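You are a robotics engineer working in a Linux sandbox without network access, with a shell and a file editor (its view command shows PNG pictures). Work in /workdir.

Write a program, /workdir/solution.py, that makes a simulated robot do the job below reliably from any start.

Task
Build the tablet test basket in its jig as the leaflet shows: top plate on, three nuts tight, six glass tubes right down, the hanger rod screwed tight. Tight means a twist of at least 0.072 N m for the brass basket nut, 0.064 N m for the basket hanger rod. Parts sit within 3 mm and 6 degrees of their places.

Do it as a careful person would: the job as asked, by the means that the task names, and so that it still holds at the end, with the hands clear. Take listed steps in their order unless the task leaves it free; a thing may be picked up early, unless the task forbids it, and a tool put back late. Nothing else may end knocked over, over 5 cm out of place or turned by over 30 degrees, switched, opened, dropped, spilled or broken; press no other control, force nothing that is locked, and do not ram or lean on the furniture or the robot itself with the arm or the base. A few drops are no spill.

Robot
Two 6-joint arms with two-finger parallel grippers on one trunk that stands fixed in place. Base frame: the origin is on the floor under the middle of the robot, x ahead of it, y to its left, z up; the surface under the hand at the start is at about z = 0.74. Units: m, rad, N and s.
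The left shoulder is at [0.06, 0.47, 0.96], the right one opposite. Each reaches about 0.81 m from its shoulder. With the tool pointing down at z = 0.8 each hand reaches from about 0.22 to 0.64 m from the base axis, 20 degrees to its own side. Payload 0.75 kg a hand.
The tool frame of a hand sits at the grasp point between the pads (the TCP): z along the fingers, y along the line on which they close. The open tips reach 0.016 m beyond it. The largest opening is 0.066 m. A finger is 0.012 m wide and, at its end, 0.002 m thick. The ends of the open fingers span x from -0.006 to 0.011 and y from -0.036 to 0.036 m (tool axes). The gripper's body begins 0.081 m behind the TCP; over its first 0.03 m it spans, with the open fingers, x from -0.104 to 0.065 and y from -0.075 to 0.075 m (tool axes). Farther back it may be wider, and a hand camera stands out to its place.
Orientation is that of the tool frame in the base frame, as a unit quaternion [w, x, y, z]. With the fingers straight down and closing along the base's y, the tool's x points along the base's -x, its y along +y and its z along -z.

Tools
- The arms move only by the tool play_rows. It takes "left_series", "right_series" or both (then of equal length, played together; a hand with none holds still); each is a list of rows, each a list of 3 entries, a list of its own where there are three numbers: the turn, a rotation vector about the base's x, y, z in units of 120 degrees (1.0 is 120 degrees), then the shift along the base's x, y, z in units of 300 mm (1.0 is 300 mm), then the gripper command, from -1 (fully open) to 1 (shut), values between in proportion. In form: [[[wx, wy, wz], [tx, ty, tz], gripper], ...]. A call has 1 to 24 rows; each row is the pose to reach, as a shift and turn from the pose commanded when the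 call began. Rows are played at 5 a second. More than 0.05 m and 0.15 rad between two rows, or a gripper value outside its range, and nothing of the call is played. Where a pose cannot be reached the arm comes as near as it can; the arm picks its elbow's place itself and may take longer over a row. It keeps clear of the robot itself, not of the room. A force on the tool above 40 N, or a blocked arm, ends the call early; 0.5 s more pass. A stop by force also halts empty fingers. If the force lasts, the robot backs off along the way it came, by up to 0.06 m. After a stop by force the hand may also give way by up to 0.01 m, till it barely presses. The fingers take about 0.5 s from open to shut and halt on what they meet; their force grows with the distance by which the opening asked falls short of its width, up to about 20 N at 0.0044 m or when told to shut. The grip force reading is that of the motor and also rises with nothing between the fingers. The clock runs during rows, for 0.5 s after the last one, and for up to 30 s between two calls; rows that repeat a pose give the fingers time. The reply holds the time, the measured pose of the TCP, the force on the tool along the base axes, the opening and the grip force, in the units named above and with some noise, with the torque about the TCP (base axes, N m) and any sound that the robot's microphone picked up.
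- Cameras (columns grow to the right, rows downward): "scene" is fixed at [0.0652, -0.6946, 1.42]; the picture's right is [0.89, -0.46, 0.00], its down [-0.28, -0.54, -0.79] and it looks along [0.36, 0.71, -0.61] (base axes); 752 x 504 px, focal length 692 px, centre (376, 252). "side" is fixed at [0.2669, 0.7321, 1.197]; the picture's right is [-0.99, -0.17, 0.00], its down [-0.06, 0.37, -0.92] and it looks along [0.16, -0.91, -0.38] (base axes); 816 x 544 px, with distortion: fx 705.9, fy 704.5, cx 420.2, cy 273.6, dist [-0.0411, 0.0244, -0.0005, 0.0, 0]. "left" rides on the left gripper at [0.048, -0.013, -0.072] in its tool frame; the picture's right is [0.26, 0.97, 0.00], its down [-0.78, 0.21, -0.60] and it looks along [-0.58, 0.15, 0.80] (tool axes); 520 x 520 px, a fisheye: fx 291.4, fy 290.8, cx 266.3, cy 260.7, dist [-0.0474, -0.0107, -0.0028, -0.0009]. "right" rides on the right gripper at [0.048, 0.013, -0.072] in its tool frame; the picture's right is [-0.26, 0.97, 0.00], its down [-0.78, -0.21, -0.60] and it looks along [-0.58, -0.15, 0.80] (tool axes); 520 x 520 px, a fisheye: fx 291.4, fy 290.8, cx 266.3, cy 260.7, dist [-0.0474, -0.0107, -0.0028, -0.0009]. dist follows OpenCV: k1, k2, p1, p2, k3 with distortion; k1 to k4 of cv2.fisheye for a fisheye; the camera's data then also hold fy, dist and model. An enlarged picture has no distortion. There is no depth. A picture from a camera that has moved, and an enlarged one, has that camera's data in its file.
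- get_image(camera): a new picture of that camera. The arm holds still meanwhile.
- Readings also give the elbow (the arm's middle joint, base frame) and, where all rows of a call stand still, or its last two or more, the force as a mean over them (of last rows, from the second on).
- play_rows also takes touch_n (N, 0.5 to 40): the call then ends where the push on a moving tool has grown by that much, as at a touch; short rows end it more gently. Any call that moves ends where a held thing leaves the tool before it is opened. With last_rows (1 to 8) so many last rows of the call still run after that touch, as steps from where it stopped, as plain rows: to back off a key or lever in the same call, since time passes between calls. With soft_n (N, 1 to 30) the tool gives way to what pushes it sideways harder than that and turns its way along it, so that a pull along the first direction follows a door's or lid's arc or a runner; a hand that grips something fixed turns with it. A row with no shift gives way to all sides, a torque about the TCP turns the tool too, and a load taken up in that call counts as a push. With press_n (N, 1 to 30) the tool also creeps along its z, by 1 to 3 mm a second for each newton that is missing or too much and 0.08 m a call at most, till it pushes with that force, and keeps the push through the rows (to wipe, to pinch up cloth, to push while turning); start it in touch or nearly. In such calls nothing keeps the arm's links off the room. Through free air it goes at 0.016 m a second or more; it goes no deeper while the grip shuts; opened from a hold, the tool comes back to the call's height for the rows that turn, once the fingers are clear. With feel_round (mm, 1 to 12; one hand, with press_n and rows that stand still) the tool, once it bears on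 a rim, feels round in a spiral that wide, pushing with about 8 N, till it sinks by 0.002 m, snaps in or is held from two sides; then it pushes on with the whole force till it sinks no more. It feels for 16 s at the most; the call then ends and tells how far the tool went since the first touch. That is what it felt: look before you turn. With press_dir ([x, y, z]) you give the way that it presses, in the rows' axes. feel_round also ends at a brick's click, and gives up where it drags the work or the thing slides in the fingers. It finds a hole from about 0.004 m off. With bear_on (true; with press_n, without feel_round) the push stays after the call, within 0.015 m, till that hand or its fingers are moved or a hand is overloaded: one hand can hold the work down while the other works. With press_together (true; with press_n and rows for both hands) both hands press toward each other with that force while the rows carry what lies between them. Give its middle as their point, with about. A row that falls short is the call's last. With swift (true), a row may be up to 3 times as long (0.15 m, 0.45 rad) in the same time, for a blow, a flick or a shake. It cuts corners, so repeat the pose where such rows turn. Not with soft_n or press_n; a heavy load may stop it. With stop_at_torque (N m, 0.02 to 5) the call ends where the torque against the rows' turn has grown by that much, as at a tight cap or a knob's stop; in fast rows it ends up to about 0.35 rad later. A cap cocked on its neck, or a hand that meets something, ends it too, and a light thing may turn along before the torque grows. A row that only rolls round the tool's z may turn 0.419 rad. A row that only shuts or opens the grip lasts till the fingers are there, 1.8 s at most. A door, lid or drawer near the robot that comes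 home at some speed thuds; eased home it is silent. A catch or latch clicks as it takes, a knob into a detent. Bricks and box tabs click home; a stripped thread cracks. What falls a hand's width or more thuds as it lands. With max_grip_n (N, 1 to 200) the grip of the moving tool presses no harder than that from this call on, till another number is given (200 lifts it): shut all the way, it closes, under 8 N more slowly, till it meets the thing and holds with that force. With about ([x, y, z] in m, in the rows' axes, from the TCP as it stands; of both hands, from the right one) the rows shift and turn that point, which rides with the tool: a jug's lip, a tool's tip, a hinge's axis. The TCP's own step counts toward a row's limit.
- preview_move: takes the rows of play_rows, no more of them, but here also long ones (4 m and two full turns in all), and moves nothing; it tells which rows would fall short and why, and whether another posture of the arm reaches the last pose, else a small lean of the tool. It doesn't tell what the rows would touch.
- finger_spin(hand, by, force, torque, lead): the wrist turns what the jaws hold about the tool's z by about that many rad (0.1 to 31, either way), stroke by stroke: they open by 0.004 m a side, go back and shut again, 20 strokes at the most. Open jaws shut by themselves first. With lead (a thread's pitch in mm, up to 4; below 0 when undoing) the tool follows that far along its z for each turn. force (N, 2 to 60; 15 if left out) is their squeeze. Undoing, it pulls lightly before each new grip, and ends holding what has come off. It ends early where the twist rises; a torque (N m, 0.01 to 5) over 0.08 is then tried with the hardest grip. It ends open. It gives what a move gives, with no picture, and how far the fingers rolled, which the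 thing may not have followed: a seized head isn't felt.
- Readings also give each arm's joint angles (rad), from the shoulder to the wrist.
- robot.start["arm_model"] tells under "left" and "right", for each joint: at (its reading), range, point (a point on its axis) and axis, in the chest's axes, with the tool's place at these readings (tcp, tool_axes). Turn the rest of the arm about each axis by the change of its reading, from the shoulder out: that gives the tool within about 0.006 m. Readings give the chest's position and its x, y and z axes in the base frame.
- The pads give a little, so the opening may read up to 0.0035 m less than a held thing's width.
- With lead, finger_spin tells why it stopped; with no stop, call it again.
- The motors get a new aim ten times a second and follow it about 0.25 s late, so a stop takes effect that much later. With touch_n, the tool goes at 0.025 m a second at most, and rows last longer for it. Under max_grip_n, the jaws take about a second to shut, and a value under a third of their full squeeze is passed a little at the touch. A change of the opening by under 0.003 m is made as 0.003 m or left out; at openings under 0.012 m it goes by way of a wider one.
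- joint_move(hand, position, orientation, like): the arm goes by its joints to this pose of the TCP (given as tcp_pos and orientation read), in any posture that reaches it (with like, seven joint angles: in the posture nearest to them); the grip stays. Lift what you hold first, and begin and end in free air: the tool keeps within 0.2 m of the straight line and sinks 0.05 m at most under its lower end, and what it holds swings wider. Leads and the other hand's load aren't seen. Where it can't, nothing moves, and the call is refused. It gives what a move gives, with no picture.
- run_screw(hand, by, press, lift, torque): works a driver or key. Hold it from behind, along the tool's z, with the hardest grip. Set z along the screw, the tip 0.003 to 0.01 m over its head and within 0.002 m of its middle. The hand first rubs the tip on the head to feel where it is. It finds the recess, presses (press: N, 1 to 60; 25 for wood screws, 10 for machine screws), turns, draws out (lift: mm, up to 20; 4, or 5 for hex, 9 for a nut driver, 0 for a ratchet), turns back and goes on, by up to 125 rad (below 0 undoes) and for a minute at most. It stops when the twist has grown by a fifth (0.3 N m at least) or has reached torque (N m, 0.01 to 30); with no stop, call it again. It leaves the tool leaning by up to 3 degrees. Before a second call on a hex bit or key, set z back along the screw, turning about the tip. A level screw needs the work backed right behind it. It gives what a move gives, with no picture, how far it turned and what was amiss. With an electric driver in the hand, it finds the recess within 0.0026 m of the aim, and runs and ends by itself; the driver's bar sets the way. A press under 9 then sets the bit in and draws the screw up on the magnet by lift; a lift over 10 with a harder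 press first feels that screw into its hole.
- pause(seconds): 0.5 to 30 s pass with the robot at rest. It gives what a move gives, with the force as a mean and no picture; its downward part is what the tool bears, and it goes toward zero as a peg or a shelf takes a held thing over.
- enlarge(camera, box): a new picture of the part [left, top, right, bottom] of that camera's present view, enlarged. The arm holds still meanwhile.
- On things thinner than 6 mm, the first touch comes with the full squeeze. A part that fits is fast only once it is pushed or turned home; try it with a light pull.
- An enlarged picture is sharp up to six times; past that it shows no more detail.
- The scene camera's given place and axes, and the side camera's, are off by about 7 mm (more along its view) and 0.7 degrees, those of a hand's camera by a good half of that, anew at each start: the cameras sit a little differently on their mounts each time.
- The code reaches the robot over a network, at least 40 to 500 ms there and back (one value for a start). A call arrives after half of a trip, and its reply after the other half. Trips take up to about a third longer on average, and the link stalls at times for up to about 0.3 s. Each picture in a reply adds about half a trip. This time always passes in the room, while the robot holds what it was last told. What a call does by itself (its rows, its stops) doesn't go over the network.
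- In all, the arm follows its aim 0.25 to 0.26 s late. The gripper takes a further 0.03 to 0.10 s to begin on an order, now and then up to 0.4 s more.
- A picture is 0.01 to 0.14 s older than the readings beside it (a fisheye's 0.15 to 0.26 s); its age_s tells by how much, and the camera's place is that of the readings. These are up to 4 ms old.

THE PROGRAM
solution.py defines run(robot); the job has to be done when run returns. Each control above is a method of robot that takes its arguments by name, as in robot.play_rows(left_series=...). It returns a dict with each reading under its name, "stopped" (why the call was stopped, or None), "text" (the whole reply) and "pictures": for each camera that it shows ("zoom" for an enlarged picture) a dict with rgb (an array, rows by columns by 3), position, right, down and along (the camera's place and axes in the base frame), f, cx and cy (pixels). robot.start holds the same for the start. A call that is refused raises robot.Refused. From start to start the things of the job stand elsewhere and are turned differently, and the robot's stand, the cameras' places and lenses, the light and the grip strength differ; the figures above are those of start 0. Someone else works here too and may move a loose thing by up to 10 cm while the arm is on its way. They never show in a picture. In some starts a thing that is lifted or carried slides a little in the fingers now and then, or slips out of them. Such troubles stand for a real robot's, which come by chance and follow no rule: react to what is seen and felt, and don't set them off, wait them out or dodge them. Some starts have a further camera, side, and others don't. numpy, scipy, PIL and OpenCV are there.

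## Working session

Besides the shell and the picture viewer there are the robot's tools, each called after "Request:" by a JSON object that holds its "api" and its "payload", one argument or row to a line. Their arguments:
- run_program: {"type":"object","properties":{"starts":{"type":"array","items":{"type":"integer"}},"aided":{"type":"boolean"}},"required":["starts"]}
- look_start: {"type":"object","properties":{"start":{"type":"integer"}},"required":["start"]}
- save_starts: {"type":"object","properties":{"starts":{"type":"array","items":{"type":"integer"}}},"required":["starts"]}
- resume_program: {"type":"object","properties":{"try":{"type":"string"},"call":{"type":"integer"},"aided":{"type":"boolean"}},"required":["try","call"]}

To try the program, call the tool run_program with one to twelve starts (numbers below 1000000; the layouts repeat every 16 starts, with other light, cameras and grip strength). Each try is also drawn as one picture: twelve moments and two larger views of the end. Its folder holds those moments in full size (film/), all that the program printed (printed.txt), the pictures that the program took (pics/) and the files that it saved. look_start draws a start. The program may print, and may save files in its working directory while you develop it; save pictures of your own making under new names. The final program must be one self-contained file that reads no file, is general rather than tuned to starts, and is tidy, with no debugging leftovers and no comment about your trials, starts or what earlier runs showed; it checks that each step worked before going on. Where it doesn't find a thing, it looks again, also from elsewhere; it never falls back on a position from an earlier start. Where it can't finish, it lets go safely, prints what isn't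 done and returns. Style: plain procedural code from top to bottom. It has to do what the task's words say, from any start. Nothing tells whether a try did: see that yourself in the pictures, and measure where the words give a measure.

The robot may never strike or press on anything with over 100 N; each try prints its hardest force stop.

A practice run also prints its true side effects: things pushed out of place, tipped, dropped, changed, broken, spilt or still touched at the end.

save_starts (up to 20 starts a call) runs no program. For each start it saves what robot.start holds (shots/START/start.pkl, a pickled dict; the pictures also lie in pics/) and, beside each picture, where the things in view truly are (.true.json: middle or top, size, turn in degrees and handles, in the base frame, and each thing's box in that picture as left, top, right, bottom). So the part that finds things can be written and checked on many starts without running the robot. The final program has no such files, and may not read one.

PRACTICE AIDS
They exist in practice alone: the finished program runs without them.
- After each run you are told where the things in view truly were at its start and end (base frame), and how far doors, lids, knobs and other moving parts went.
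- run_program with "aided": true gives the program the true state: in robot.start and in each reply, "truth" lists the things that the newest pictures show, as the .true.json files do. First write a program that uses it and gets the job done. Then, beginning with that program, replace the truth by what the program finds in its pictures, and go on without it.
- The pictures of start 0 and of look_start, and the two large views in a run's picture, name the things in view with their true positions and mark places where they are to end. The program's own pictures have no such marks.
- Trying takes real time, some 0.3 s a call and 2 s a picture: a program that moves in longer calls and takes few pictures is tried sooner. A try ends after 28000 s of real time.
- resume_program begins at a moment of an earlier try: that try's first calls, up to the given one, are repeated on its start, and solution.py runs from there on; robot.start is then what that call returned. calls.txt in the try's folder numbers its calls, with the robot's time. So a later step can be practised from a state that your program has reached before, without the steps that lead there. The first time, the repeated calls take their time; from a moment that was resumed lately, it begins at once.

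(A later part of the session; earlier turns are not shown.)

```bash
cd /workdir; cat src/d_room.py; cat dev/lib.py; cat dev/build.py
```

```text
# ---------------------------------------------------------------- calibration

ERROR_SPREAD = np.r_[[0.05] * 6, 0.03, 0.03, 0.01, [0.005] * 3, [0.001] * 3]
LOOKOUTS = [(0.27, 0.16), (0.27, -0.02), (0.27, 0.32), (0.40, 0.10)]
SIGHTINGS = [(0, 0.12, 0.2, 0.1), (0.7, 0.12, 0.17, 0.5), (0.9, 0.06, 0.17, 0.0),
             (0, 0.02, 0.15, 0.5), (-0.5, 0.04, 0.16, -0.1), (-0.2, 0.16, 0.15, 0.2)]


def resting_place(arm):
    return pose(aim(0), (0.30, 0.42 * SIDE[arm["hand"]], 1.03))


def go_high(arm, tool):
    """Move through the free air above everything on the table."""
    q = joints_for(arm, tool)
    return within_reach(q) and follow(arm, by_joints(arm["q"], q) + [q])


def match_fingers(views, eye):
    """The move that lays the fingers' outlines on the pictures, and the share of them that match."""
    best, pivot = (np.eye(4), 0), pose(None, eye)
    for depth in (0, -0.005, 0.005, -0.01, 0.01, -0.015, 0.015):
        first = search(views, lambda view, move: carried(move, finger_edges(eye, view["width"])), pivot,
                       [shift(z=depth + z) for z in np.linspace(-0.002, 0.002, 5)], 0.015, 0.001)
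        for reach, turn in ((0.002, 0.005), (0.001, 0.01)):
            move, share = fit(views, lambda view, move: carried(move @ first, finger_edges(eye, view["width"])),
                              pivot, [turn] * 3 + [0.003] * 3, reach)
            first = move @ first
        best = max(best, (first, share), key=lambda result: result[1])
    return best


def measure_mount(arm):
    """Find the camera's place on the hand from the outlines of the fingers."""
    views = []
    for opening in (0.030, 0.048, FULL_OPENING):
        set_fingers(arm, opening)
        views.append({**snap(arm, [130, 110, 400, 380]), "camera": arm["mount"]})
    move, share = match_fingers(views, arm["mount"][:3, 3])
    if share > 0.55:
        arm["mount"] = inverse(move) @ arm["mount"]
    return share > 0.55


def calibrate(job, arm):
    """Fit the arm's errors to all camera poses that the jig has given."""
    def misfit(scaled):
        trial, rows = {**arm, "error": scaled * ERROR_SPREAD}, [scaled]
        for q, jig_in_camera in arm["fixes"]:
            off = inverse(job["basket"][0]["pose"]) @ located(trial, q) @ arm["mount"] @ jig_in_camera
            rows += [apply(off, 0.04 * UP) / 0.0005 - 80 * UP, cv2.Rodrigues(off[:3, :3])[0].ravel() / 0.003]
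        return np.concatenate(rows)

    result = least_squares(misfit, arm["error"] / ERROR_SPREAD, loss="soft_l1", f_scale=2, max_nfev=12)
    arm["error"] = result.x * ERROR_SPREAD


def laid_flat(view, image, z, low, step, size):
    """An image of the view laid on the level plane at height z, in cells of one step from low on."""
    lens = np.array([[view["focal"], 0, view["centre"][0]], [0, view["focal"], view["centre"][1]], [0, 0, 1]])
    plane = np.array([[step, 0, low[0]], [0, step, low[1]], [0, 0, z], [0, 0, 1]])
    warp = lens @ inverse(view["camera"])[:3] @ plane
    flat = cv2.warpPerspective(image, warp, size, flags=cv2.INTER_LINEAR | cv2.WARP_INVERSE_MAP)
    flat[np.add.outer(warp[2, 1] * np.arange(size[1]), warp[2, 0] * np.arange(size[0])) < 0.02 - warp[2, 2]] = 0
    return flat


def peaks(score, apart, floor, most):
    tops = np.argwhere((score >= cv2.dilate(score, np.ones((2 * apart + 1,) * 2))) & (score > floor))
    return sorted(map(tuple, tops), key=lambda top: -score[top])[:most]


def jig_guesses(view):
    """Poses of light squares with a dark disc in them."""
    low, step, usual = np.array([0.2, -0.4]), 0.004, np.median(view["image"].min(2))
    grey = laid_flat(view, (view["image"].min(2) - usual) * view["clear"], TABLE + JIG_TOP, low, step, (140, 210))
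    x, y = np.meshgrid(*[np.arange(-24, 25) * step] * 2)
    yaws, scores = np.radians(np.arange(-45, 45, 10)), []
    for yaw in yaws:
        square = np.maximum(abs(x * np.cos(yaw) + y * np.sin(yaw)), abs(y * np.cos(yaw) - x * np.sin(yaw)))
        zones = [(np.hypot(x, y) > 0.055) & (square < 0.058), np.hypot(x, y) < 0.045,
                 (square > 0.068) & (square < 0.082)]
        light, disc, around = [cv2.filter2D(grey, -1, zone / zone.sum()) for zone in zones]
        scores.append(np.minimum(light - disc, light - around))
    return [pose(rot_z(yaws[np.argmax(scores, 0)[top]]), [*(low + step * np.array(top[::-1])), TABLE + JIG_TOP])
            for top in peaks(np.max(scores, 0), 10, 0.03, 3)]


def match_basket(view, basket, others, doubt):
    """The move that lays the basket on the picture when the camera's place is in doubt by that much."""
    move = np.eye(4)
    if doubt > 0.002:
        tries = [shift(z=z * doubt) @ pose(rot_z(yaw * doubt))
                 for z in (-1, -0.5, 0, 0.5, 1) for yaw in (-5, -2.5, 0, 2.5, 5)]
        move = scan([view], basket, others, tries if doubt > 0.008 else [np.eye(4)], doubt, max(doubt / 8, 0.001))
        move = match([view], moved(basket, move), others, [3 * doubt] * 3 + [doubt] * 3, 0.004)[0] @ move
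    better, share = match([view], moved(basket, move), others, [0.01] * 3 + [0.003] * 3, 0.0015)
    return better @ move, share


def add_fix(job, arm, view, seen):
    arm["fixes"].append((view["q"], inverse(view["camera"]) @ seen))
    calibrate(job, arm)


def find_jig(job, arm):
    """Look for the jig with an arm that is not yet calibrated. One of its four quarter turns must clearly fit best."""
    for guess in jig_guesses(snap(arm, [110, 60, 410, 360])):
        view = look_at(arm, guess[:3, 3] + 0.02 * UP, 0.12)
        jigs = [{"kind": "jig", "pose": guess @ pose(rot_z(quarter * np.pi / 2))} for quarter in range(4)]
        fits = [(*match_basket(view, [jig], [], 0.02), jig["pose"]) for jig in jigs]
        fits.sort(key=lambda result: -result[1])
        move, share, start = fits[0]
        if share > max(0.55, fits[1][1] + 0.12):
            seen = move @ start
            if not job["basket"]:
                job["basket"] = [{"kind": "jig", "pose": levelled(seen, TABLE + JIG_TOP)}]
            add_fix(job, arm, view, seen)
            return True
    return False


def sight_jig(job, arm, doubt):
    """Take the jig from where the hand is, and improve the calibration with it."""
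    view = look_at(arm, job["basket"][0]["pose"][:3, 3] + 0.02 * UP, 0.095 + doubt)
    move, share = match_basket(view, [job["basket"][0]], [], doubt)
    if share > 0.55:
        add_fix(job, arm, view, move @ job["basket"][0]["pose"])
    return share > 0.55


def facing_jig(job, arm, turn, distance, height, slant):
    """A tool pose turned about the jig from the shoulder's side, with the jig slant ahead of the fingers."""
    centre = job["basket"][0]["pose"][:3, 3]
    yaw = heading(centre - shoulder(arm["hand"])) + turn * SIDE[arm["hand"]]
    for back in np.arange(distance, 0.4, 0.02):
        tilt = np.clip(np.arctan2(back + 0.06, height + 0.05) - slant, 0, 0.8)
        tool = pose(aim(yaw, tilt), centre + rot_z(yaw) @ [-back, 0, height])
        if within_reach(joints_for(arm, tool)):
            break
    return tool


def calibrate_arm(job, arm):
    """Find the jig from one lookout after another, then take it from several sides."""
    side, known, measured = SIDE[arm["hand"]], job["basket"], False
    lookouts = [facing_jig(job, arm, 0, 0.16, 0.23, 0.2)] if known else []
    lookouts += [pose(aim(-yaw * side, 0.4), (x, y * side, 0.99)) for yaw in (0.5, 0.1) for x, y in LOOKOUTS]
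    for lookout in lookouts:
        job["basket"], arm["fixes"], arm["error"] = known, [], np.zeros(15)
        if not go_high(arm, lookout):
            continue
        measured = measured or measure_mount(arm)
        if not (measured and find_jig(job, arm)):
            continue
        for sighting in SIGHTINGS:
            if go_high(arm, facing_jig(job, arm, *sighting)):
                sight_jig(job, arm, 0.016 if len(arm["fixes"]) < 4 else 0.006)
        if len(arm["fixes"]) >= 5:
            return True
    return False


def anchor_room(job, arm):
    """Lay the room's axes on this arm's base."""
    pivot = pose(None, shoulder(arm["hand"]))
    back = pivot @ pose(rot_z(-arm["error"][0])) @ inverse(pivot) @ shift(*-arm["error"][6:8])
    job["basket"][0]["pose"] = back @ job["basket"][0]["pose"]
    arm["error"][[0, 6, 7]] = 0
import glob,pickle,time,sys,json
exec(''.join(open(f).read() for f in sorted(glob.glob('/workdir/src/*.py'))))
from mont import montage
import common
np.set_printoptions(precision=2,suppress=True,linewidth=200)
def six(T,at=None):
    p=T[:3,3] if at is None else apply(T,at)-at
    return np.r_[p*1e3,np.degrees(rotvec(T))]
def prep(rgb,side=None): return cv2.GaussianBlur(cv2.resize(np.sqrt(rgb.astype(np.float32)/255),(side or len(rgb),)*2,interpolation=cv2.INTER_AREA),(0,0),0.7)
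def views_of(run):
    log,views=pickle.load(open(f'/workdir/runs/{run}/log.pkl','rb'))
    fs=sorted(glob.glob(f'/workdir/runs/{run}/pics/*_zoom.png'),key=lambda f:int(f.split('/')[-1].split('_')[0]))
    for v,f in zip(views[::-1],fs[::-1]): v['file']=f
    return log,views
def load_view(v):
    v={**v,'image':prep(cv2.imread(v['file'])[:,:,::-1],v.get('side')),'slopes':{}}

    v['clear']=clear_of_fingers(v,v['mount'],v['image'].shape[:2]); return v
def true_things(s,jig):
    T=common.truth(s%16); F=[t for t in T if t['name']=='basket frame'][0]['centre']; M=jig['pose']@shift(-F[0],-F[1],-0.756)
    K={'basket top plate':'plate','glass basket tube':'tube','brass basket nut':'nut','basket hanger rod':'rod','hanger stand':'stand'}
    return [(K[t['name']],apply(M,t['centre']),t['tilt'],t['yaw']) for t in T if t['name'] in K]
def job_of(run,name): return pickle.load(open(f'/workdir/runs/{run}/job_{name}.pkl','rb'))[1]
def draw(view,edges=None,k=2,im=None,col=(0,0,255),r=18):
    if im is None: im=cv2.resize((255*np.clip(view['image'][:,:,::-1],0,1)**1.5).astype('uint8'),None,fx=k,fy=k,interpolation=cv2.INTER_CUBIC)
    if edges is not None and len(edges):
        for p in pixels(view,edges[:,0]):
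            if np.abs(p).max()<5000: cv2.circle(im,(int(((p[0]+0.5)*k-0.5)*16),int(((p[1]+0.5)*k-0.5)*16)),r,col,-1,cv2.LINE_AA,4)
    return im
import sys,glob
src=''.join(open(f).read() for f in sorted(glob.glob('/workdir/src/*.py')))
if len(sys.argv)>1:
    src=src.replace('\ndef run(robot):','\ndef real_run(robot):')+open('/workdir/dev/wrap.py').read()+'\n'+''.join(open('/workdir/dev/'+f).read() for f in sys.argv[1:])
open('/workdir/solution.py','w').write(src); compile(src,'solution','exec'); print(src.count('\n'),'lines')
```

```bash
cd /workdir/dev; python3 build.py; cmp ../solution.py final_031.py && echo same; cat ../src/e_find.py ../src/i_run.py
```

```text
1811 lines
same


# ---------------------------------------------------------------- finding the loose parts

MAP_LOW, MAP_STEP, MAP_SIZE = np.array([0.17, -0.51]), 0.0015, (370, 750)
LENGTH = {"plate": BOSS_STUD_TOP, "nut": NUT_TOP, "tube": TUBE_TOP, "rod": ROD_TOP}
RADIUS = {"plate": 0.049, "nut": 0.0078, "tube": TUBE_RADIUS, "rod": 0.011}

# The share of a part's edges that has to match: in a close picture, and in a survey when it stands and when it lies.
CONVINCING = {"plate": 0.4, "nut": 0.32, "tube": 0.28, "rod": 0.33}
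SEEN_STANDING = {"plate": 0.25, "nut": 0.31, "tube": 0.28, "rod": 0.26}
SEEN_LYING = {"plate": 0.3, "nut": 0.31, "tube": 0.31, "rod": 0.34}
PLAINLY_LYING = 0.42


def middle(thing):
    return apply(thing["pose"], LENGTH[thing["kind"]] / 2 * UP)


def upright(thing):
    return thing["pose"][2, 2] > 0.95


def light_lines(image):
    lines = cv2.morphologyEx(image.min(2), cv2.MORPH_TOPHAT, cv2.getStructuringElement(cv2.MORPH_ELLIPSE, (11, 11)))
    return np.clip((lines - 0.01) / 0.08, 0, 1)


def any_edges(image):
    return np.linalg.norm(doubled_slopes(image, 0.02), axis=2)


def brassy(image):
    red, green, blue = np.moveaxis(image, 2, 0)
    return np.clip((np.minimum(red, green) - blue) / (red + 0.05) / 0.12 - 1, 0, 1) * (red > green)


def reddish(image):
    red, green, blue = np.moveaxis(image, 2, 0)
    return np.clip((red - np.maximum(green, blue)) / (red + 0.05) / 0.12 - 1.5, 0, 1)


def dark(image):
    return np.clip((1 - image[..., 1] / np.median(image[..., 1])) / 0.15, 0, 1) * not_table(image)


def not_table(image):
    red, green, blue = np.moveaxis(image, 2, 0)
    return np.clip(2.5 - (2 * green - red - blue) / (green + 0.05) / 0.06, 0, 1)


def maps_of(views, clue, heights):
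    """The mean of a clue over all views, on level planes at these heights above the table."""
    sums = np.zeros((len(heights), *MAP_SIZE[::-1], 2), np.float32)
    for view in views:
        strength = cv2.GaussianBlur(clue(view["image"]), (0, 0), 1.0)
        layer = np.dstack([strength * view["clear"], view["clear"]]).astype(np.float32)
        for total, height in zip(sums, heights):
            total += laid_flat(view, layer, TABLE + height, MAP_LOW, MAP_STEP, MAP_SIZE)
    return sums[..., 0] / (sums[..., 1] + 0.3)


def ring_score(plane, rings, band, strictness=1):
    """How much more the plane shows on the rings (centre, radius) than beside them."""
    half = int((max(length(centre) + radius for centre, radius in rings) + 3 * band) / MAP_STEP)
    cells = np.stack(np.meshgrid(*[np.arange(-half, half + 1) * MAP_STEP] * 2), -1)
    off = np.min([abs(np.linalg.norm(cells - centre, axis=2) - radius) for centre, radius in rings], 0)
    on, beside = off < band, (off > 1.6 * band) & (off < 3 * band)
    return cv2.filter2D(plane, -1, on / on.sum() - strictness * beside / beside.sum(), borderType=cv2.BORDER_CONSTANT)


def patch_score(plane, radius, strictness=1):
    return ring_score(plane, [((0, 0), 0)], radius, strictness)


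def best_spots(scores, apart, floor, most):
    """Peaks over a list of score maps, as (which map, x and y)."""
    scores = np.array(scores)
    return [(int(scores[:, row, column].argmax()), MAP_LOW + MAP_STEP * np.array([column, row]))
            for row, column in peaks(scores.max(0), int(apart / MAP_STEP), floor, most)]


def lying(yaw, slope=0.0):
    return pose(rot_z(yaw) @ rot_y(np.pi / 2 - slope))


def brass_spots(views, strictness=1, floor=0.2):
    """Brass patches of a nut's size. The stricter, the less brass or yellow there may be round them."""
    score = patch_score(maps_of(views, brassy, [0.009])[0], 0.007, strictness)
    return [spot for _, spot in best_spots([score], 0.008, floor, 8)]


def standing_guesses(views):
    """Guesses as (kind, pose, doubt about its place, turns to try from that pose)."""
    still, guesses = [np.eye(4)], []
    feet = (0, 0.008)
    rims = [ring_score(plane, [((0, 0), 0.0112)], 0.0013)
            for plane in maps_of(views, light_lines, np.add(feet, TUBE_TOP))]
    for which, spot in best_spots(rims, 0.012, 0.07, 14):
        guesses.append(("tube", shift(*spot, TABLE + feet[which]), 0.003, still))
    faces, yaws = maps_of(views, any_edges, [PLATE_TOP])[0], np.radians(np.arange(0, 60, 6))
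    holes = [[(rot_z(yaw)[:2, :2] @ socket, 0.0136) for socket in SOCKETS] for yaw in yaws]
    plates = [ring_score(faces, [((0, 0), 0.049)] + rings, 0.0015) for rings in holes]
    for which, spot in best_spots(plates, 0.04, 0.06, 3):
        guesses.append(("plate", pose(rot_z(yaws[which]), [*spot, TABLE]), 0.003, still))
    for spot in brass_spots(views):
        guesses.append(("nut", shift(*spot, TABLE), 0.003, still))
    for _, spot in best_spots([patch_score(maps_of(views, reddish, [0.089])[0], 0.01)], 0.02, 0.2, 4):
        guesses.append(("rod", shift(*spot, TABLE + 0.005), 0.003, still))
    return guesses


def lying_tube_guesses(views):
    """Find pairs of long lines a tube's width apart."""
    sums, fine = np.zeros((*MAP_SIZE[::-1], 3), np.float32), (2 * MAP_SIZE[0], 2 * MAP_SIZE[1])
    for view in views:
        flat = laid_flat(view, np.dstack([view["image"], view["clear"]]), TABLE + 0.015, MAP_LOW, MAP_STEP / 2, fine)
        clear = cv2.erode(flat[..., 3], np.ones((5, 5)))[..., None]
        layer = np.dstack([doubled_slopes(flat[..., :3], 0.006) * clear, clear])
        sums += cv2.resize(layer, MAP_SIZE, interpolation=cv2.INTER_AREA)
    field = sums[..., :2] / (sums[..., 2:] + 1)
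    x, y = np.meshgrid(*[np.arange(-28, 29) * MAP_STEP] * 2)
    yaws, scores = np.radians(np.arange(0, 180, 7.5)), []
    for yaw in yaws:
        along, across = x * np.cos(yaw) + y * np.sin(yaw), y * np.cos(yaw) - x * np.sin(yaw)
        lines = field @ np.float32([-np.cos(2 * yaw), -np.sin(2 * yaw)])
        bands = [(abs(along) < 0.033) & (abs(across - off) < 0.004) for off in (-0.012, 0.012, -0.025, 0.025)]
        left, right, *beside = [cv2.filter2D(lines, -1, band / band.sum()) for band in bands]
        scores.append(np.minimum(left, right) - np.clip(beside, 0, 1).mean(0))
    level, leaning = [(0.012, 0.012), (0.02, 0.02)], [(0.012, 0.021), (0.021, 0.012), (0.012, 0.03), (0.03, 0.012)]
    return [("tube", shift(*spot, TABLE), 0.021,
             [shift(z=(a + b) / 2) @ lying(yaws[which] + off, np.arcsin((b - a) / TUBE_TOP)) @ shift(z=-TUBE_TOP / 2)
              for a, b in ends for off in (-0.1, 0, 0.1)])
            for which, spot in best_spots(scores, 0.025, 0.1, 14) for ends in (level, leaning)]


def lying_rod_guesses(views):
    """Either end of a fallen rod may rest on the table or on something."""
    knobs, reach = (0.011, 0.024, 0.037), (KNOB_FOOT + ROD_TOP) / 2
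    spots = best_spots([patch_score(plane, 0.01) for plane in maps_of(views, reddish, knobs)], 0.015, 0.2, 4)
    return [("rod", shift(*spot, TABLE + knobs[which]), 0.004,
             [lying(yaw, np.arcsin((knobs[which] - foot) / reach)) @ shift(z=-reach)
              for yaw in np.radians(np.arange(0, 360, 4)) for foot in (0.007, 0.02, 0.033)]) for which, spot in spots]


def lying_nut_guesses(views):
    turns = [lying(yaw) @ shift(z=-NUT_TOP / 2) for yaw in np.radians(np.arange(0, 360, 15))]
    return [("nut", shift(*spot, TABLE + RADIUS["nut"]), 0.003, turns) for spot in brass_spots(views, 3, 0.62)]


def leaning_plate_guesses(views):
    """A plate that has come down on something rests on its rim at the other side."""
    spots = best_spots([patch_score(maps_of(views, dark, [0.012])[0], 0.035)], 0.05, 0.2, 4)
    turns = [pose(rot(lean * rot_z(way)[:, 0]) @ rot_z(yaw), RADIUS["plate"] * np.sin(lean) * UP)
             for lean in (0.09, 0.18, 0.27) for way in np.radians(np.arange(0, 360, 30))
             for yaw in np.radians(np.arange(0, 60, 6))]
    return [("plate", shift(*spot, TABLE), 0.012, turns) for _, spot in spots]


def freedom(thing, doubt):
    """How far a fit may turn and shift a part that rests on the table."""
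    if upright(thing):
        tip = 0.004 if thing["pose"][2, 2] > 0.999 else 0.05
        return [tip, tip, 0.05 * (thing["kind"] == "plate"), doubt, doubt, 0.0015]
    return [0.08, 0.08, 0, doubt, doubt, doubt]


def oriented(views, thing):
    """A plate looks alike every sixth of a turn but for its post holes: turn it to where these show."""
    if thing["kind"] != "plate":
        return thing
    patch, choices = lattice(*[np.linspace(-0.003, 0.003, 7)] * 2, [PLATE_TOP]), []
    for frame in (thing["pose"], thing["pose"] @ pose(rot_z(np.pi / 3))):
        patches = [apply(frame @ shift(*post), patch) for post in POSTS]
        roughness = [sample(view["image"], pixels(view, points)[None])[0].std(0).sum()
                     for view in views for points in patches if in_sight(view, points).all()]
        choices.append((np.median(roughness) if roughness else 0, frame))
    return {**thing, "pose": max(choices, key=lambda choice: choice[0])[1]}


def confirm(views, kind, start, doubt, turns, others):
    """Fit a guess in the views that show it best. Returns the thing and the share of its edges that match."""
    thing = {"kind": kind, "pose": start}
    spots = axis_points({"kind": kind, "pose": start @ turns[0]})

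    def coarseness(view):
        return length(view["camera"][:3, 3] - spots[3]) / view["focal"] / in_sight(view, spots).mean() ** 2

    views = sorted([view for view in views if in_sight(view, spots).any()], key=coarseness)[:5]
    thing = moved([thing], scan(views, [thing], others, turns, doubt, 0.001 + doubt / 28))[0]
    move, share = match(views, [thing], others, freedom(thing, 0.003), 0.002)
    return oriented(views, moved([thing], move)[0]), share


def axis_points(thing, count=7):
    return apply(thing["pose"], np.outer(np.linspace(0.1, 0.9, count), LENGTH[thing["kind"]] * UP))


def overlap(a, b):
    apart = np.linalg.norm(axis_points(a)[:, None] - axis_points(b), axis=2).min()
    return apart < 0.75 * (RADIUS[a["kind"]] + RADIUS[b["kind"]]) and {a["kind"], b["kind"]} != {"plate", "nut"}


def find_parts(views, wanted, basket):
    """The best supported loose parts, at most wanted[kind] of each. A nut is tried both standing and lying."""
    found = []

    def fits(guesses, needed):
        results = [confirm(views, *guess, basket) for guess in guesses
                   if wanted[guess[0]] and length(guess[1][:2, 3] - basket[0]["pose"][:2, 3]) > 0.05]
        return [(thing, share) for thing, share in results if share > needed[thing["kind"]]]

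    def lacking(kind):
        return sum(thing["kind"] == kind for thing in found) < wanted[kind]

    def accept(results):
        for thing, _ in sorted(results, key=lambda result: -result[1]):
            if lacking(thing["kind"]) and not any(overlap(thing, other) for other in found):
                found.append(thing)

    accept(fits(standing_guesses(views), SEEN_STANDING) + fits(lying_nut_guesses(views), {"nut": PLAINLY_LYING}))
    for kind, fallen_guesses in (("plate", leaning_plate_guesses), ("tube", lying_tube_guesses),
                                 ("nut", lying_nut_guesses), ("rod", lying_rod_guesses)):
        if lacking(kind):
            accept(fits(fallen_guesses(views), SEEN_LYING))
    return found


def free_table(views, things):
    """For each cell of the map, how far it is to anything low that isn't one of the parts."""
    free = (maps_of(views, lambda image: 1 - not_table(image), [0.008])[0] > 0.4).astype(np.uint8)
    for thing in things:
        if thing["kind"] in ("plate", "nut") or not upright(thing):
            for point in axis_points(thing):
                centre = np.round((point[:2] - MAP_LOW) / MAP_STEP).astype(int).tolist()
                cv2.circle(free, centre, int((RADIUS[thing["kind"]] + 0.005 * upright(thing)) / MAP_STEP), 1, -1)
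    return cv2.distanceTransform(cv2.morphologyEx(free, cv2.MORPH_CLOSE, np.ones((5, 5))), cv2.DIST_L2, 5) * MAP_STEP


# ---------------------------------------------------------------- the job

def prepare(job):
    """Find the jig, calibrate both arms on it and list the loose parts."""
    for arm in job["arms"]:
        jump(arm, backward(arm["hand"], resting_place(arm)))
    for arm in job["arms"]:
        if not calibrate_arm(job, arm):
            return False
        if arm is job["arms"][0]:
            anchor_room(job, arm)
            go_high(arm, resting_place(arm))
    survey(job)
    return True


def free_hand(job, arm):
    """After a setback: set down what the hand still holds, and lift it clear."""
    if arm["held"] and still_held(arm):
        thing = in_hand(arm)
        kind = thing["kind"]
        stands = kind == "plate" or (upright(thing) and kind != "rod")
        resting = np.eye(4) if stands else laid_down(kind, heading(thing["pose"][:, 2]))
        places = [spot @ resting @ pose(rot_z(spin))
                  for spot in resting_spots(job, max(LENGTH[kind] / 2, RADIUS[kind])) for spin in SPINS]
        costs = [posture_cost(arm, tool_for(arm, place), HOVER) + 4 * tool_for(arm, place)[2, 2] for place in places]
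        if places and set_down(job, arm, places[int(np.argmin(costs))]):
            return
    let_go(arm, min(arm["width"] + 0.008, FULL_OPENING))


def carry_out(job, plan):
    """Make a planned move. False if the table has to be looked at again."""
    arm, outcome = plan["arm"], take_hold(job, plan)
    if outcome == "replan":
        return True
    if outcome == "held" and plan.get("slide"):
        job["slid"] += (plan["goal"] - plan["thing"]["pose"])[:3, 3] * [1, 1, 0]
        leave_on_table(job, arm, plan["goal"])
        return False
    lifted = outcome == "held" and lift(job, arm)
    if lifted and (insert(job, plan) if plan["final"] else set_down(job, arm, plan["goal"])):
        return True
    free_hand(job, arm)
    return False


def finished(job, kind):
    return sum(kind not in THREAD or thing.get("tight", False) for thing in fitted(job, kind))


def fit_all(job, kind):
    """Fit all parts of this kind. After a setback the table is looked over again."""
    setbacks = 0
    for _ in range(8 * NEEDED[kind] + 10):
        if finished(job, kind) == NEEDED[kind] or setbacks > 5:
            break
        slack = [thing for thing in fitted(job, kind) if kind in THREAD and not thing.get("tight")]
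        if slack:
            setbacks += not screw_down(job, slack[0])
            continue
        plan = choose_move(job, kind)
        if plan is None:
            job["bumps"] = []
        if plan is None or not carry_out(job, plan):
            setbacks += 1
            survey(job)
    return finished(job, kind) == NEEDED[kind]


def run(robot):
    job = {"arms": [new_arm(robot, hand) for hand in HANDS], "basket": [], "loose": [], "unsure": [], "bumps": [],
           "surveys": 0, "slid": np.zeros(3), "free": np.zeros(MAP_SIZE[::-1], np.float32)}
    if not prepare(job):
        print("Not done: the jig was not found, so nothing was fitted.")
        return
    done = all(fit_all(job, kind) for kind in NEEDED)
    make_way(job, None)
    lacking = ["%d %s" % (count - finished(job, kind), kind) for kind, count in NEEDED.items()
               if finished(job, kind) < count]
    print("The basket is built." if done else "Not done. Not fitted or not tight: " + ", ".join(lacking))
```

```bash
cd /workdir; cat src/f_plan.py
```

```text
# ---------------------------------------------------------------- keeping clear

PAD = np.array([0.0035, 0.0, TIP])
CLUTTER_TOP, BOARD_TOP = TABLE + 0.026, TABLE + 0.008
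PILLARS = {"jig": [((0, 0), 0.049, 0.010)] + [(post, 0.0045, STUD_TOP) for post in POSTS],
           "plate": [((0, 0), 0.049, PLATE_TOP), ((0, 0), 0.007, BOSS_TOP), ((0, 0), 0.0025, BOSS_STUD_TOP)],
           **{kind: [((0, 0), RADIUS[kind], LENGTH[kind])] for kind in ("nut", "tube", "rod")}}


def hand_points(opening):
    """Points on the gripper in the tool's frame, and the extra room that each wants."""
    backs = (0, 0.003, 0.006, 0.01, 0.015, 0.022, 0.03, 0.04, 0.055, 0.07)
    fingers = np.vstack([lattice(np.linspace(-0.0014 - 0.355 * back, 0.0084 + 0.3 * back, 3 + int(back / 0.015)),
                                 side * (opening / 2 + np.array([0.098 * back, 0.002 + 0.45 * back])), [TIP - back])
                         for side in (1, -1) for back in backs])
    across = np.linspace(-0.03, 0.03, 5)
    body = np.vstack([lattice([-0.035, -0.012, 0.012, 0.035], np.linspace(-0.075, 0.075, 9), [-0.081]),
                      lattice([0.045, 0.066], across, [-0.07]), lattice([0.068], across, [-0.095]),
                      lattice(np.linspace(-0.11, -0.05, 4), across, [-0.095]),
                      lattice([-0.035, 0.035], [-0.035, 0.035], [-0.13, -0.18, -0.23])])
    return np.vstack([fingers, body]), np.r_[0.08 * (TIP - fingers[:, 2]), np.full(len(body), 0.006)]


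def part_points(thing):
    angles, radius = np.radians(np.arange(0, 360, 20)), RADIUS[thing["kind"]]
    ring = np.stack([radius * np.cos(angles), radius * np.sin(angles), 0 * angles], 1)
    heights = [0] if thing["kind"] == "plate" else np.linspace(0, LENGTH[thing["kind"]], 4)
    return apply(thing["pose"], np.vstack([ring + z * UP for z in heights] + [ring / 2]))


def without(things, thing):
    return [other for other in things if other is not thing]


def surroundings(job, target, taken=None):
    """What stands near: upright cylinders (x, y, radius, top), and the x from which the leaflet may lean away."""
    rows = list(job["bumps"])
    for thing in job["basket"] + without(job["loose"], taken):
        radius = RADIUS.get(thing["kind"])
        if upright(thing):
            rows += [[*apply(thing["pose"], [*centre, 0])[:2], size, thing["pose"][2, 3] + top]
                     for centre, size, top in PILLARS[thing["kind"]]]
        else:
            rows += [[x, y, radius, z + radius] for x, y, z in axis_points(thing)]
    return {"pillars": np.array(rows), "free": job["free"], "clutter": job.get("clutter", CLUTTER_TOP),
            "leaflet": max(job["basket"][0]["pose"][0, 3] + 0.11, target[0] + 0.03)}


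def room_at(free, points):
    return sample(free, ((points[..., :2] - MAP_LOW) / MAP_STEP).reshape(1, -1, 2))[0]


def beside_pillars(pillars, points):
    return np.linalg.norm(points[:, None, :2] - pillars[:, :2], axis=2) - pillars[:, 2]


def clearance(around, points, extra=0.0):
    """The smallest gap between the points and the things, the table, the leaflet and the robot's trunk."""
    pillars = around["pillars"]
    aside = np.c_[beside_pillars(pillars, points), room_at(around["free"], points)]
    above = points[:, 2:] - np.r_[pillars[:, 3], around["clutter"]]
    gaps = np.where((aside > 0) & (above > 0), np.hypot(aside, above), np.maximum(aside, above)).min(1)
    height = points[:, 2] - TABLE
    leaflet = 0.7 * (height + around["leaflet"] - points[:, 0])
    trunk = np.maximum(points[:, 0] - 0.17, points[:, 2] - 0.91)
    return float((np.min([gaps, height + 0.004, leaflet, trunk], 0) - extra).min())


def reachable_near(arm, tool):
    """The joints for this pose, or for the nearest one on the way to the shoulder."""
    inward = unit((shoulder(arm["hand"]) - tool[:3, 3]) * [1, 1, 0])
    for back in np.arange(0, 0.15, 0.003):
        q = joints_for(arm, shift(*(back * inward)) @ tool)
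        if q[2] > JOINT_LOW[2] - 0.06:
            break
    return q


def way_up(arm, tool, rise):
    return [reachable_near(arm, shift(z=z) @ tool) for z in np.linspace(0, rise, int(rise / 0.025) + 2)]


def travel(job, arm, goal, opening=None):
    """Go up, across and down to the goal, no higher than the things on the table ask for."""
    start = located(arm)
    around = surroundings(job, np.maximum(start[:3, 3], goal[:3, 3]))
    points, extra = hand_points(max(arm["width"], opening or 0))
    if arm["held"]:
        points = np.vstack([points, part_points(arm["held"])])
        extra = np.pad(extra, (0, len(points) - len(extra)))
    for level in np.arange(min(start[2, 3], goal[2, 3]), 1.06, 0.012):
        ups = [way_up(arm, end, max(level - end[2, 3], 0)) for end in (start, goal)]
        across = by_joints(ups[0][-1], ups[1][-1])
        checks = np.linspace(ups[0][-1], ups[1][-1], 3 * len(across))
        if all(clearance(around, apply(located(arm, q), points), extra) > 0.013 for q in checks):
            break
    rise = ups[0][1:] + ups[0][-1:] if level > start[2, 3] else []
    if rise and opening is not None and not follow(arm, rise):
        return False
    path = (rise if opening is None else []) + across + (ups[1][::-1] if level > goal[2, 3] else [])
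    return follow(arm, path, None if opening is None else grip_for(opening))


def make_way(job, arm):
    for other in job["arms"]:
        if other is not arm and length(located(other)[:3, 3] - resting_place(other)[:3, 3]) > 0.04:
            travel(job, other, resting_place(other), FULL_OPENING)


# ---------------------------------------------------------------- looking over the table

SURVEY_COLUMNS = {"left": (0.08, 0.26, 0.44), "right": (0.0, 0.16, 0.32)}


def off_seat(thing, sits):
    """How far a part that sits so is from the pose that it should have. Height on a thread counts less."""
    return length((middle({**thing, "pose": sits}) - middle(thing)) * [1, 1, 0.4 if thing["kind"] in THREAD else 1])


def find_in_basket(job, views):
    """List the parts that were let go over the basket and not seen to be in their seats."""
    for thing in job["unsure"]:
        kind = thing["kind"]
        if any(length(seat[:2, 3] - thing["pose"][:2, 3]) < 0.005 for seat in open_seats(job, kind)):
            heights = (0, -THREAD[kind]) if kind in THREAD else (0, 0.0065, 0.0125)
            seen, share = confirm(views, kind, thing["pose"], 0.002, [shift(z=z) for z in heights], job["basket"])
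            if share > 0.28 and off_seat(thing, seen["pose"]) < 0.0045:
                job["basket"].append(thing)
            elif share > 0.28 and not any(overlap(seen, other) for other in job["loose"]):
                job["loose"].append(seen)


def survey(job):
    """Look over the whole table with both hands, each time from other places, and list the loose parts afresh."""
    views = []
    for arm in sorted(job["arms"], key=lambda arm: abs(located(arm)[1, 3])):
        make_way(job, arm)
        side = SIDE[arm["hand"]]
        columns = side * (np.array(SURVEY_COLUMNS[arm["hand"]]) + job["surveys"] % 3 * 0.03)
        for x, tilt, order in ((0.28, 0.0, 1), (0.33, 0.3, -1), (0.45, 0.35, 1)):
            for y in columns[::order]:
                tools = [pose(aim(-yaw * side, tilt + more), (x, y, 1.02))
                         for yaw, more in ((0.15, 0), (0.6, 0.1), (0.7, 0.3))]
                tools = [tool for tool in tools if within_reach(joints_for(arm, tool))]
                if tools and travel(job, arm, tools[0], FULL_OPENING):
                    views += [snap(arm, [100, 55, 290, 245]), snap(arm, [230, 55, 420, 245])]
    job["loose"] = []
    find_in_basket(job, views)
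    wanted = {kind: count - len(fitted(job, kind) + loose(job, kind)) for kind, count in NEEDED.items()}
    job["loose"] += find_parts(views, wanted, job["basket"])
    job["free"] = free_table(views, job["loose"])
    job["surveys"] += 1


# ---------------------------------------------------------------- choosing a grasp

NEEDED = {"plate": 1, "nut": 3, "tube": 6, "rod": 1}
SPINS = np.radians(np.arange(0, 360, 10))
TILTS = np.radians([0, 10, 20, 28, 36, 44, 52, 62, 72, 81, 90, 110, 130, -44, -52, -60, -70, -80, -90, -110, -130])
GRIP_HEIGHT = {"plate": 0.0095, "nut": 0.005, "tube": TUBE_TOP - 0.010, "rod": 0.078}
FALLEN_TUBE_GRIPS = np.linspace(GRIP_HEIGHT["tube"], 0.011, 5)
GRIP_WIDTH = {"plate": 0.014, "nut": 0.0152, "tube": 0.0248, "rod": 0.0218}
LEAD_IN = {"plate": STUD_TOP - SHOULDER, "nut": STUD_TOP - SHOULDER - PLATE_TOP,
           "tube": SHOULDER + PLATE_TOP + NUT_TOP - FLOOR, "rod": BOSS_STUD_TOP - BOSS_TOP}
HOVER = 0.035
SLIDE = 0.035
AWKWARD = 6


def fitted(job, kind):
    return [thing for thing in job["basket"] if thing["kind"] == kind]


def open_seats(job, kind):
    """The poses in the basket that still lack a part of this kind."""
    jig = job["basket"][0]["pose"]
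    places = {"plate": [(0, 0, SHOULDER)], "nut": [(*post, SHOULDER + PLATE_TOP) for post in POSTS],
              "tube": [(*socket, FLOOR) for socket in SOCKETS], "rod": [(0, 0, SHOULDER + BOSS_TOP)]}[kind]
    seats = [jig @ shift(*place) for place in places]
    return [seat for seat in seats
            if all(length(seat[:2, 3] - thing["pose"][:2, 3]) > 0.01 for thing in fitted(job, kind))]


def grip_height(thing):
    return thing.get("grip", GRIP_HEIGHT[thing["kind"]])


def hold_on(thing, spin, tilt):
    """The tool's pose when it grips the thing; one that lies is gripped past its axis."""
    turn = aim(spin, tilt)
    deeper = 0 if upright(thing) else 0.4 * RADIUS[thing["kind"]]
    height = grip_height(thing) + 0.003 * abs(np.sin(tilt))
    return thing["pose"] @ pose(turn, height * UP - turn @ (PAD - deeper * UP))


def posture_cost(arm, tool, rise):
    low, high = joints_for(arm, tool), joints_for(arm, shift(z=rise) @ tool)
    if not (within_reach(low) and within_reach(high)):
        return np.inf
    return (max(0.95 - min(low[2], high[2]), 0) / 0.35) ** 2 + (low[5] / 2.5) ** 2 + (low[3] / 2) ** 2


def crowding_cost(gap):
    return np.inf if gap < 0.0005 else (max(0.009 - gap, 0) / 0.004) ** 2


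def grasp_costs(job, thing, rise, spare, taken=None):
    """The cost of having the hand on the thing, by arm, tilt and spin, with the fingers open by spare."""
    around = surroundings(job, thing["pose"][:3, 3], taken)
    points, extra = hand_points(GRIP_WIDTH[thing["kind"]] + spare)
    costs = np.full((2, len(TILTS), len(SPINS)), np.inf)
    for tilt, spin in np.ndindex(costs.shape[1:]):
        tool = hold_on(thing, SPINS[spin], TILTS[tilt])
        if abs(tool[2, 1]) > 0.36 or tool[2, 2] > -0.1:
            continue
        postures = np.array([posture_cost(arm, tool, rise) for arm in job["arms"]])
        if postures.min() < np.inf:
            gap = clearance(around, apply(tool, points), extra)
            costs[:, tilt, spin] = postures + (1 + tool[2, 2]) * 4 + crowding_cost(gap)
    return costs


def best_pairing(kind, first, second):
    """The cheapest hold that suits both cost tables: total cost, arm, tilt, first spin, second spin."""
    period = len(SPINS) // 3 if kind == "plate" else 1
    first, second = [costs.reshape(*costs.shape[:2], -1, period) for costs in (first, second)]
    totals = first.min(2) + second.min(2)
    arm, tilt, phase = np.unravel_index(totals.argmin(), totals.shape)
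    spins = [SPINS[costs[arm, tilt, :, phase].argmin() * period + phase] for costs in (first, second)]
    return totals.min(), arm, TILTS[tilt], *spins


def resting_spots(job, radius, count=4):
    """Free places on the table that both hands reach."""
    spots = lattice(np.arange(0.25, 0.46, 0.015), np.arange(-0.2, 0.21, 0.015), [TABLE])
    pillars = surroundings(job, spots[0])["pillars"]
    room = np.minimum(room_at(job["free"], spots), beside_pillars(pillars, spots).min(1) - 0.015)
    far = np.maximum(*[np.linalg.norm(spots - shoulder(hand), axis=1) for hand in HANDS])
    chosen = []
    for index in np.argsort(far - 2 * np.minimum(room - radius, 0.04)):
        apart = all(length(spots[index] - spot) > 0.05 for spot in chosen)
        if len(chosen) < count and room[index] > radius + 0.012 and apart:
            chosen.append(spots[index])
    return [shift(*spot) for spot in chosen]


def ways_to_hold(thing):
    """A fallen tube may be taken with either end as its top, and anywhere along its length."""
    if upright(thing) or thing["kind"] != "tube":
        return [thing]
    ends = (thing["pose"], thing["pose"] @ shift(z=TUBE_TOP) @ pose(rot_y(np.pi)))
    return [{**thing, "pose": end, "grip": grip} for end in ends for grip in FALLEN_TUBE_GRIPS]


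def laid_down(kind, yaw):
    return shift(z=RADIUS[kind]) @ lying(yaw) @ shift(z=-LENGTH[kind] / 2)


def stopovers(job, kind, seat_costs, fallen):
    """Places on the table on the way to the seat, as (part there, its grasp costs, cost of the rest of the way)."""
    stops = []
    for spot in resting_spots(job, max(RADIUS[kind], fallen * LENGTH[kind] / 2)):
        standing = {"kind": kind, "pose": spot}
        costs = grasp_costs(job, standing, HOVER, 0.012)
        onward = 2.5 + best_pairing(kind, costs, seat_costs)[0]
        stops.append((standing, costs, onward))
        for yaw in np.radians(np.arange(0, 360, 60)) if fallen and kind != "plate" else []:
            laid = {"kind": kind, "pose": spot @ laid_down(kind, yaw)}
            rest = onward + 1.0 + best_pairing(kind, grasp_costs(job, laid, HOVER, 0.012), costs)[0]
            for grip in [] if rest == np.inf else FALLEN_TUBE_GRIPS if kind == "tube" else [GRIP_HEIGHT[kind]]:
                stops.append(({**laid, "grip": grip}, grasp_costs(job, {**laid, "grip": grip}, HOVER, 0.012), rest))
    return stops


def cheapest_move(job, sources, goals):
    best = {"cost": np.inf}
    for thing, version, take_costs in sources:
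        for goal, put_costs, onward in goals:
            cost, arm, tilt, take, put = best_pairing(thing["kind"], take_costs, put_costs)
            if grip_height(version) == grip_height(goal) and cost + onward < best["cost"]:
                best = {"cost": cost + onward, "arm": job["arms"][arm], "thing": thing, "version": version,
                        "tilt": tilt, "take": take, "goal": goal["pose"] @ pose(rot_z(put - take)),
                        "final": onward == 0}
    return best


def loose(job, kind):
    return [thing for thing in job["loose"] if thing["kind"] == kind]


def costs_at_seat(job, kind, seat, filled):
    """Grasp costs at a seat once these others are filled. A rod is best held aslant, so that its foot shows."""
    basket = job["basket"] + [{"kind": kind, "pose": other} for other in without(filled, seat)]
    part = {"kind": kind, "pose": shift(z=0.002) @ seat}
    costs = grasp_costs({**job, "basket": basket}, part, LEAD_IN[kind] + 0.01, 0.004)
    return costs + 2.0 * (kind == "rod") * (abs(TILTS[:, None]) < 0.3)


def plan_move(job, kind, things):
    """The next move of one of the things toward the seat that can least wait: into it, or to a place on the way."""
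    seats = open_seats(job, kind)
    if not things or not seats:
        return None
    while len(seats) > 1:
        seats = without(seats, min(seats, key=lambda seat: costs_at_seat(job, kind, seat, seats).min()))
    seat, seat_costs = seats[0], costs_at_seat(job, kind, seats[0], [])
    for standing in (True, False):
        sources = [(thing, version, grasp_costs(job, version, HOVER, 0.012, thing))
                   for thing in things if upright(thing) == standing for version in ways_to_hold(thing)]
        goals = [({"kind": kind, "pose": seat}, seat_costs, 0)] if standing or kind != "tube" else []
        if sources and cheapest_move(job, sources, goals)["cost"] > 4:
            goals += stopovers(job, kind, seat_costs, not standing)
        plan = cheapest_move(job, sources, goals)
        if plan["cost"] < np.inf:
            return plan
    return None


def access(job, thing):
    """The cost of the best grasp on a loose part."""
    return min(grasp_costs(job, version, HOVER, 0.012, thing).min() for version in ways_to_hold(thing))


def shut_in_later(job):
    """The fallen tubes that no hand could reach once the plate and its nuts are on."""
    roof = [{"kind": "plate", "pose": seat @ shift(z=NUT_TOP)} for seat in open_seats(job, "plate")]
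    later = {**job, "loose": [], "basket": job["basket"] + roof}
    return [thing for thing in loose(job, "tube") if not upright(thing) and access(later, thing) > AWKWARD]


def stand_places(job, rod):
    """Where the rod can be slid in its stand, which never gets farther than SLIDE from its own place."""
    places = []
    for way in [SLIDE * rot_z(angle)[:, 0] - job["slid"] for angle in np.radians(np.arange(0, 360, 30))]:
        place = shift(*way) @ rod["pose"]
        front = place[:3, 3] + np.array([0.02 * rot_z(angle) @ unit(way) for angle in (-0.9, 0, 0.9)])
        track = np.linspace(rod["pose"][:3, 3], place[:3, 3], 6)
        gaps = [np.linalg.norm((track - middle(thing))[:, :2], axis=1).min() - RADIUS[thing["kind"]]
                for thing in without(job["loose"], rod)]
        clear = room_at(job["free"], front).min() > 0.012 and min(gaps, default=1) > STAND_RADIUS + 0.008
        if length(way) > 0.025 and clear:
            places.append(place)
    return places


def plan_clearing(job, kind):
    """The move of a standing part that opens the way to a part of this kind, or None."""
    blocked, best = [thing for thing in loose(job, kind) if access(job, thing) > AWKWARD], {"cost": np.inf}
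    for other in filter(upright, job["loose"]):
        rest = without(job["loose"], other)
        near = [thing for thing in without(blocked, other) if length(middle(thing) - middle(other)) < 0.2]
        freed = [thing for thing in near if access({**job, "loose": rest}, thing) < access(job, thing) - 1]
        if not freed:
            continue
        goals = []
        for place in stand_places(job, other) if other["kind"] == "rod" else resting_spots(job, RADIUS[other["kind"]]):
            goal = {"kind": other["kind"], "pose": place}
            trial = {**job, "loose": rest + [goal]}
            costs = np.array([access(trial, thing) for thing in freed])
            onward = 1 + costs.min() + np.minimum(costs, 10).mean()
            goals.append((goal, grasp_costs(trial, goal, HOVER, 0.012, goal), onward))
        if goals:
            plan = cheapest_move(job, [(other, other, grasp_costs(job, other, HOVER, 0.012, other))], goals)
            best = min(best, {**plan, "slide": other["kind"] == "rod"}, key=lambda entry: entry["cost"])
    return best if best["cost"] < np.inf else None


def choose_move(job, kind):
    """Fallen tubes that the plate would shut in come first. As a last resort the fingers reach in among low things."""
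    plan = plan_move(job, "tube", shut_in_later(job)) if kind == "plate" else None
    plan = plan or plan_move(job, kind, loose(job, kind)) or plan_clearing(job, kind)
    return plan or plan_move({**job, "clutter": BOARD_TOP}, kind, loose(job, kind))
```

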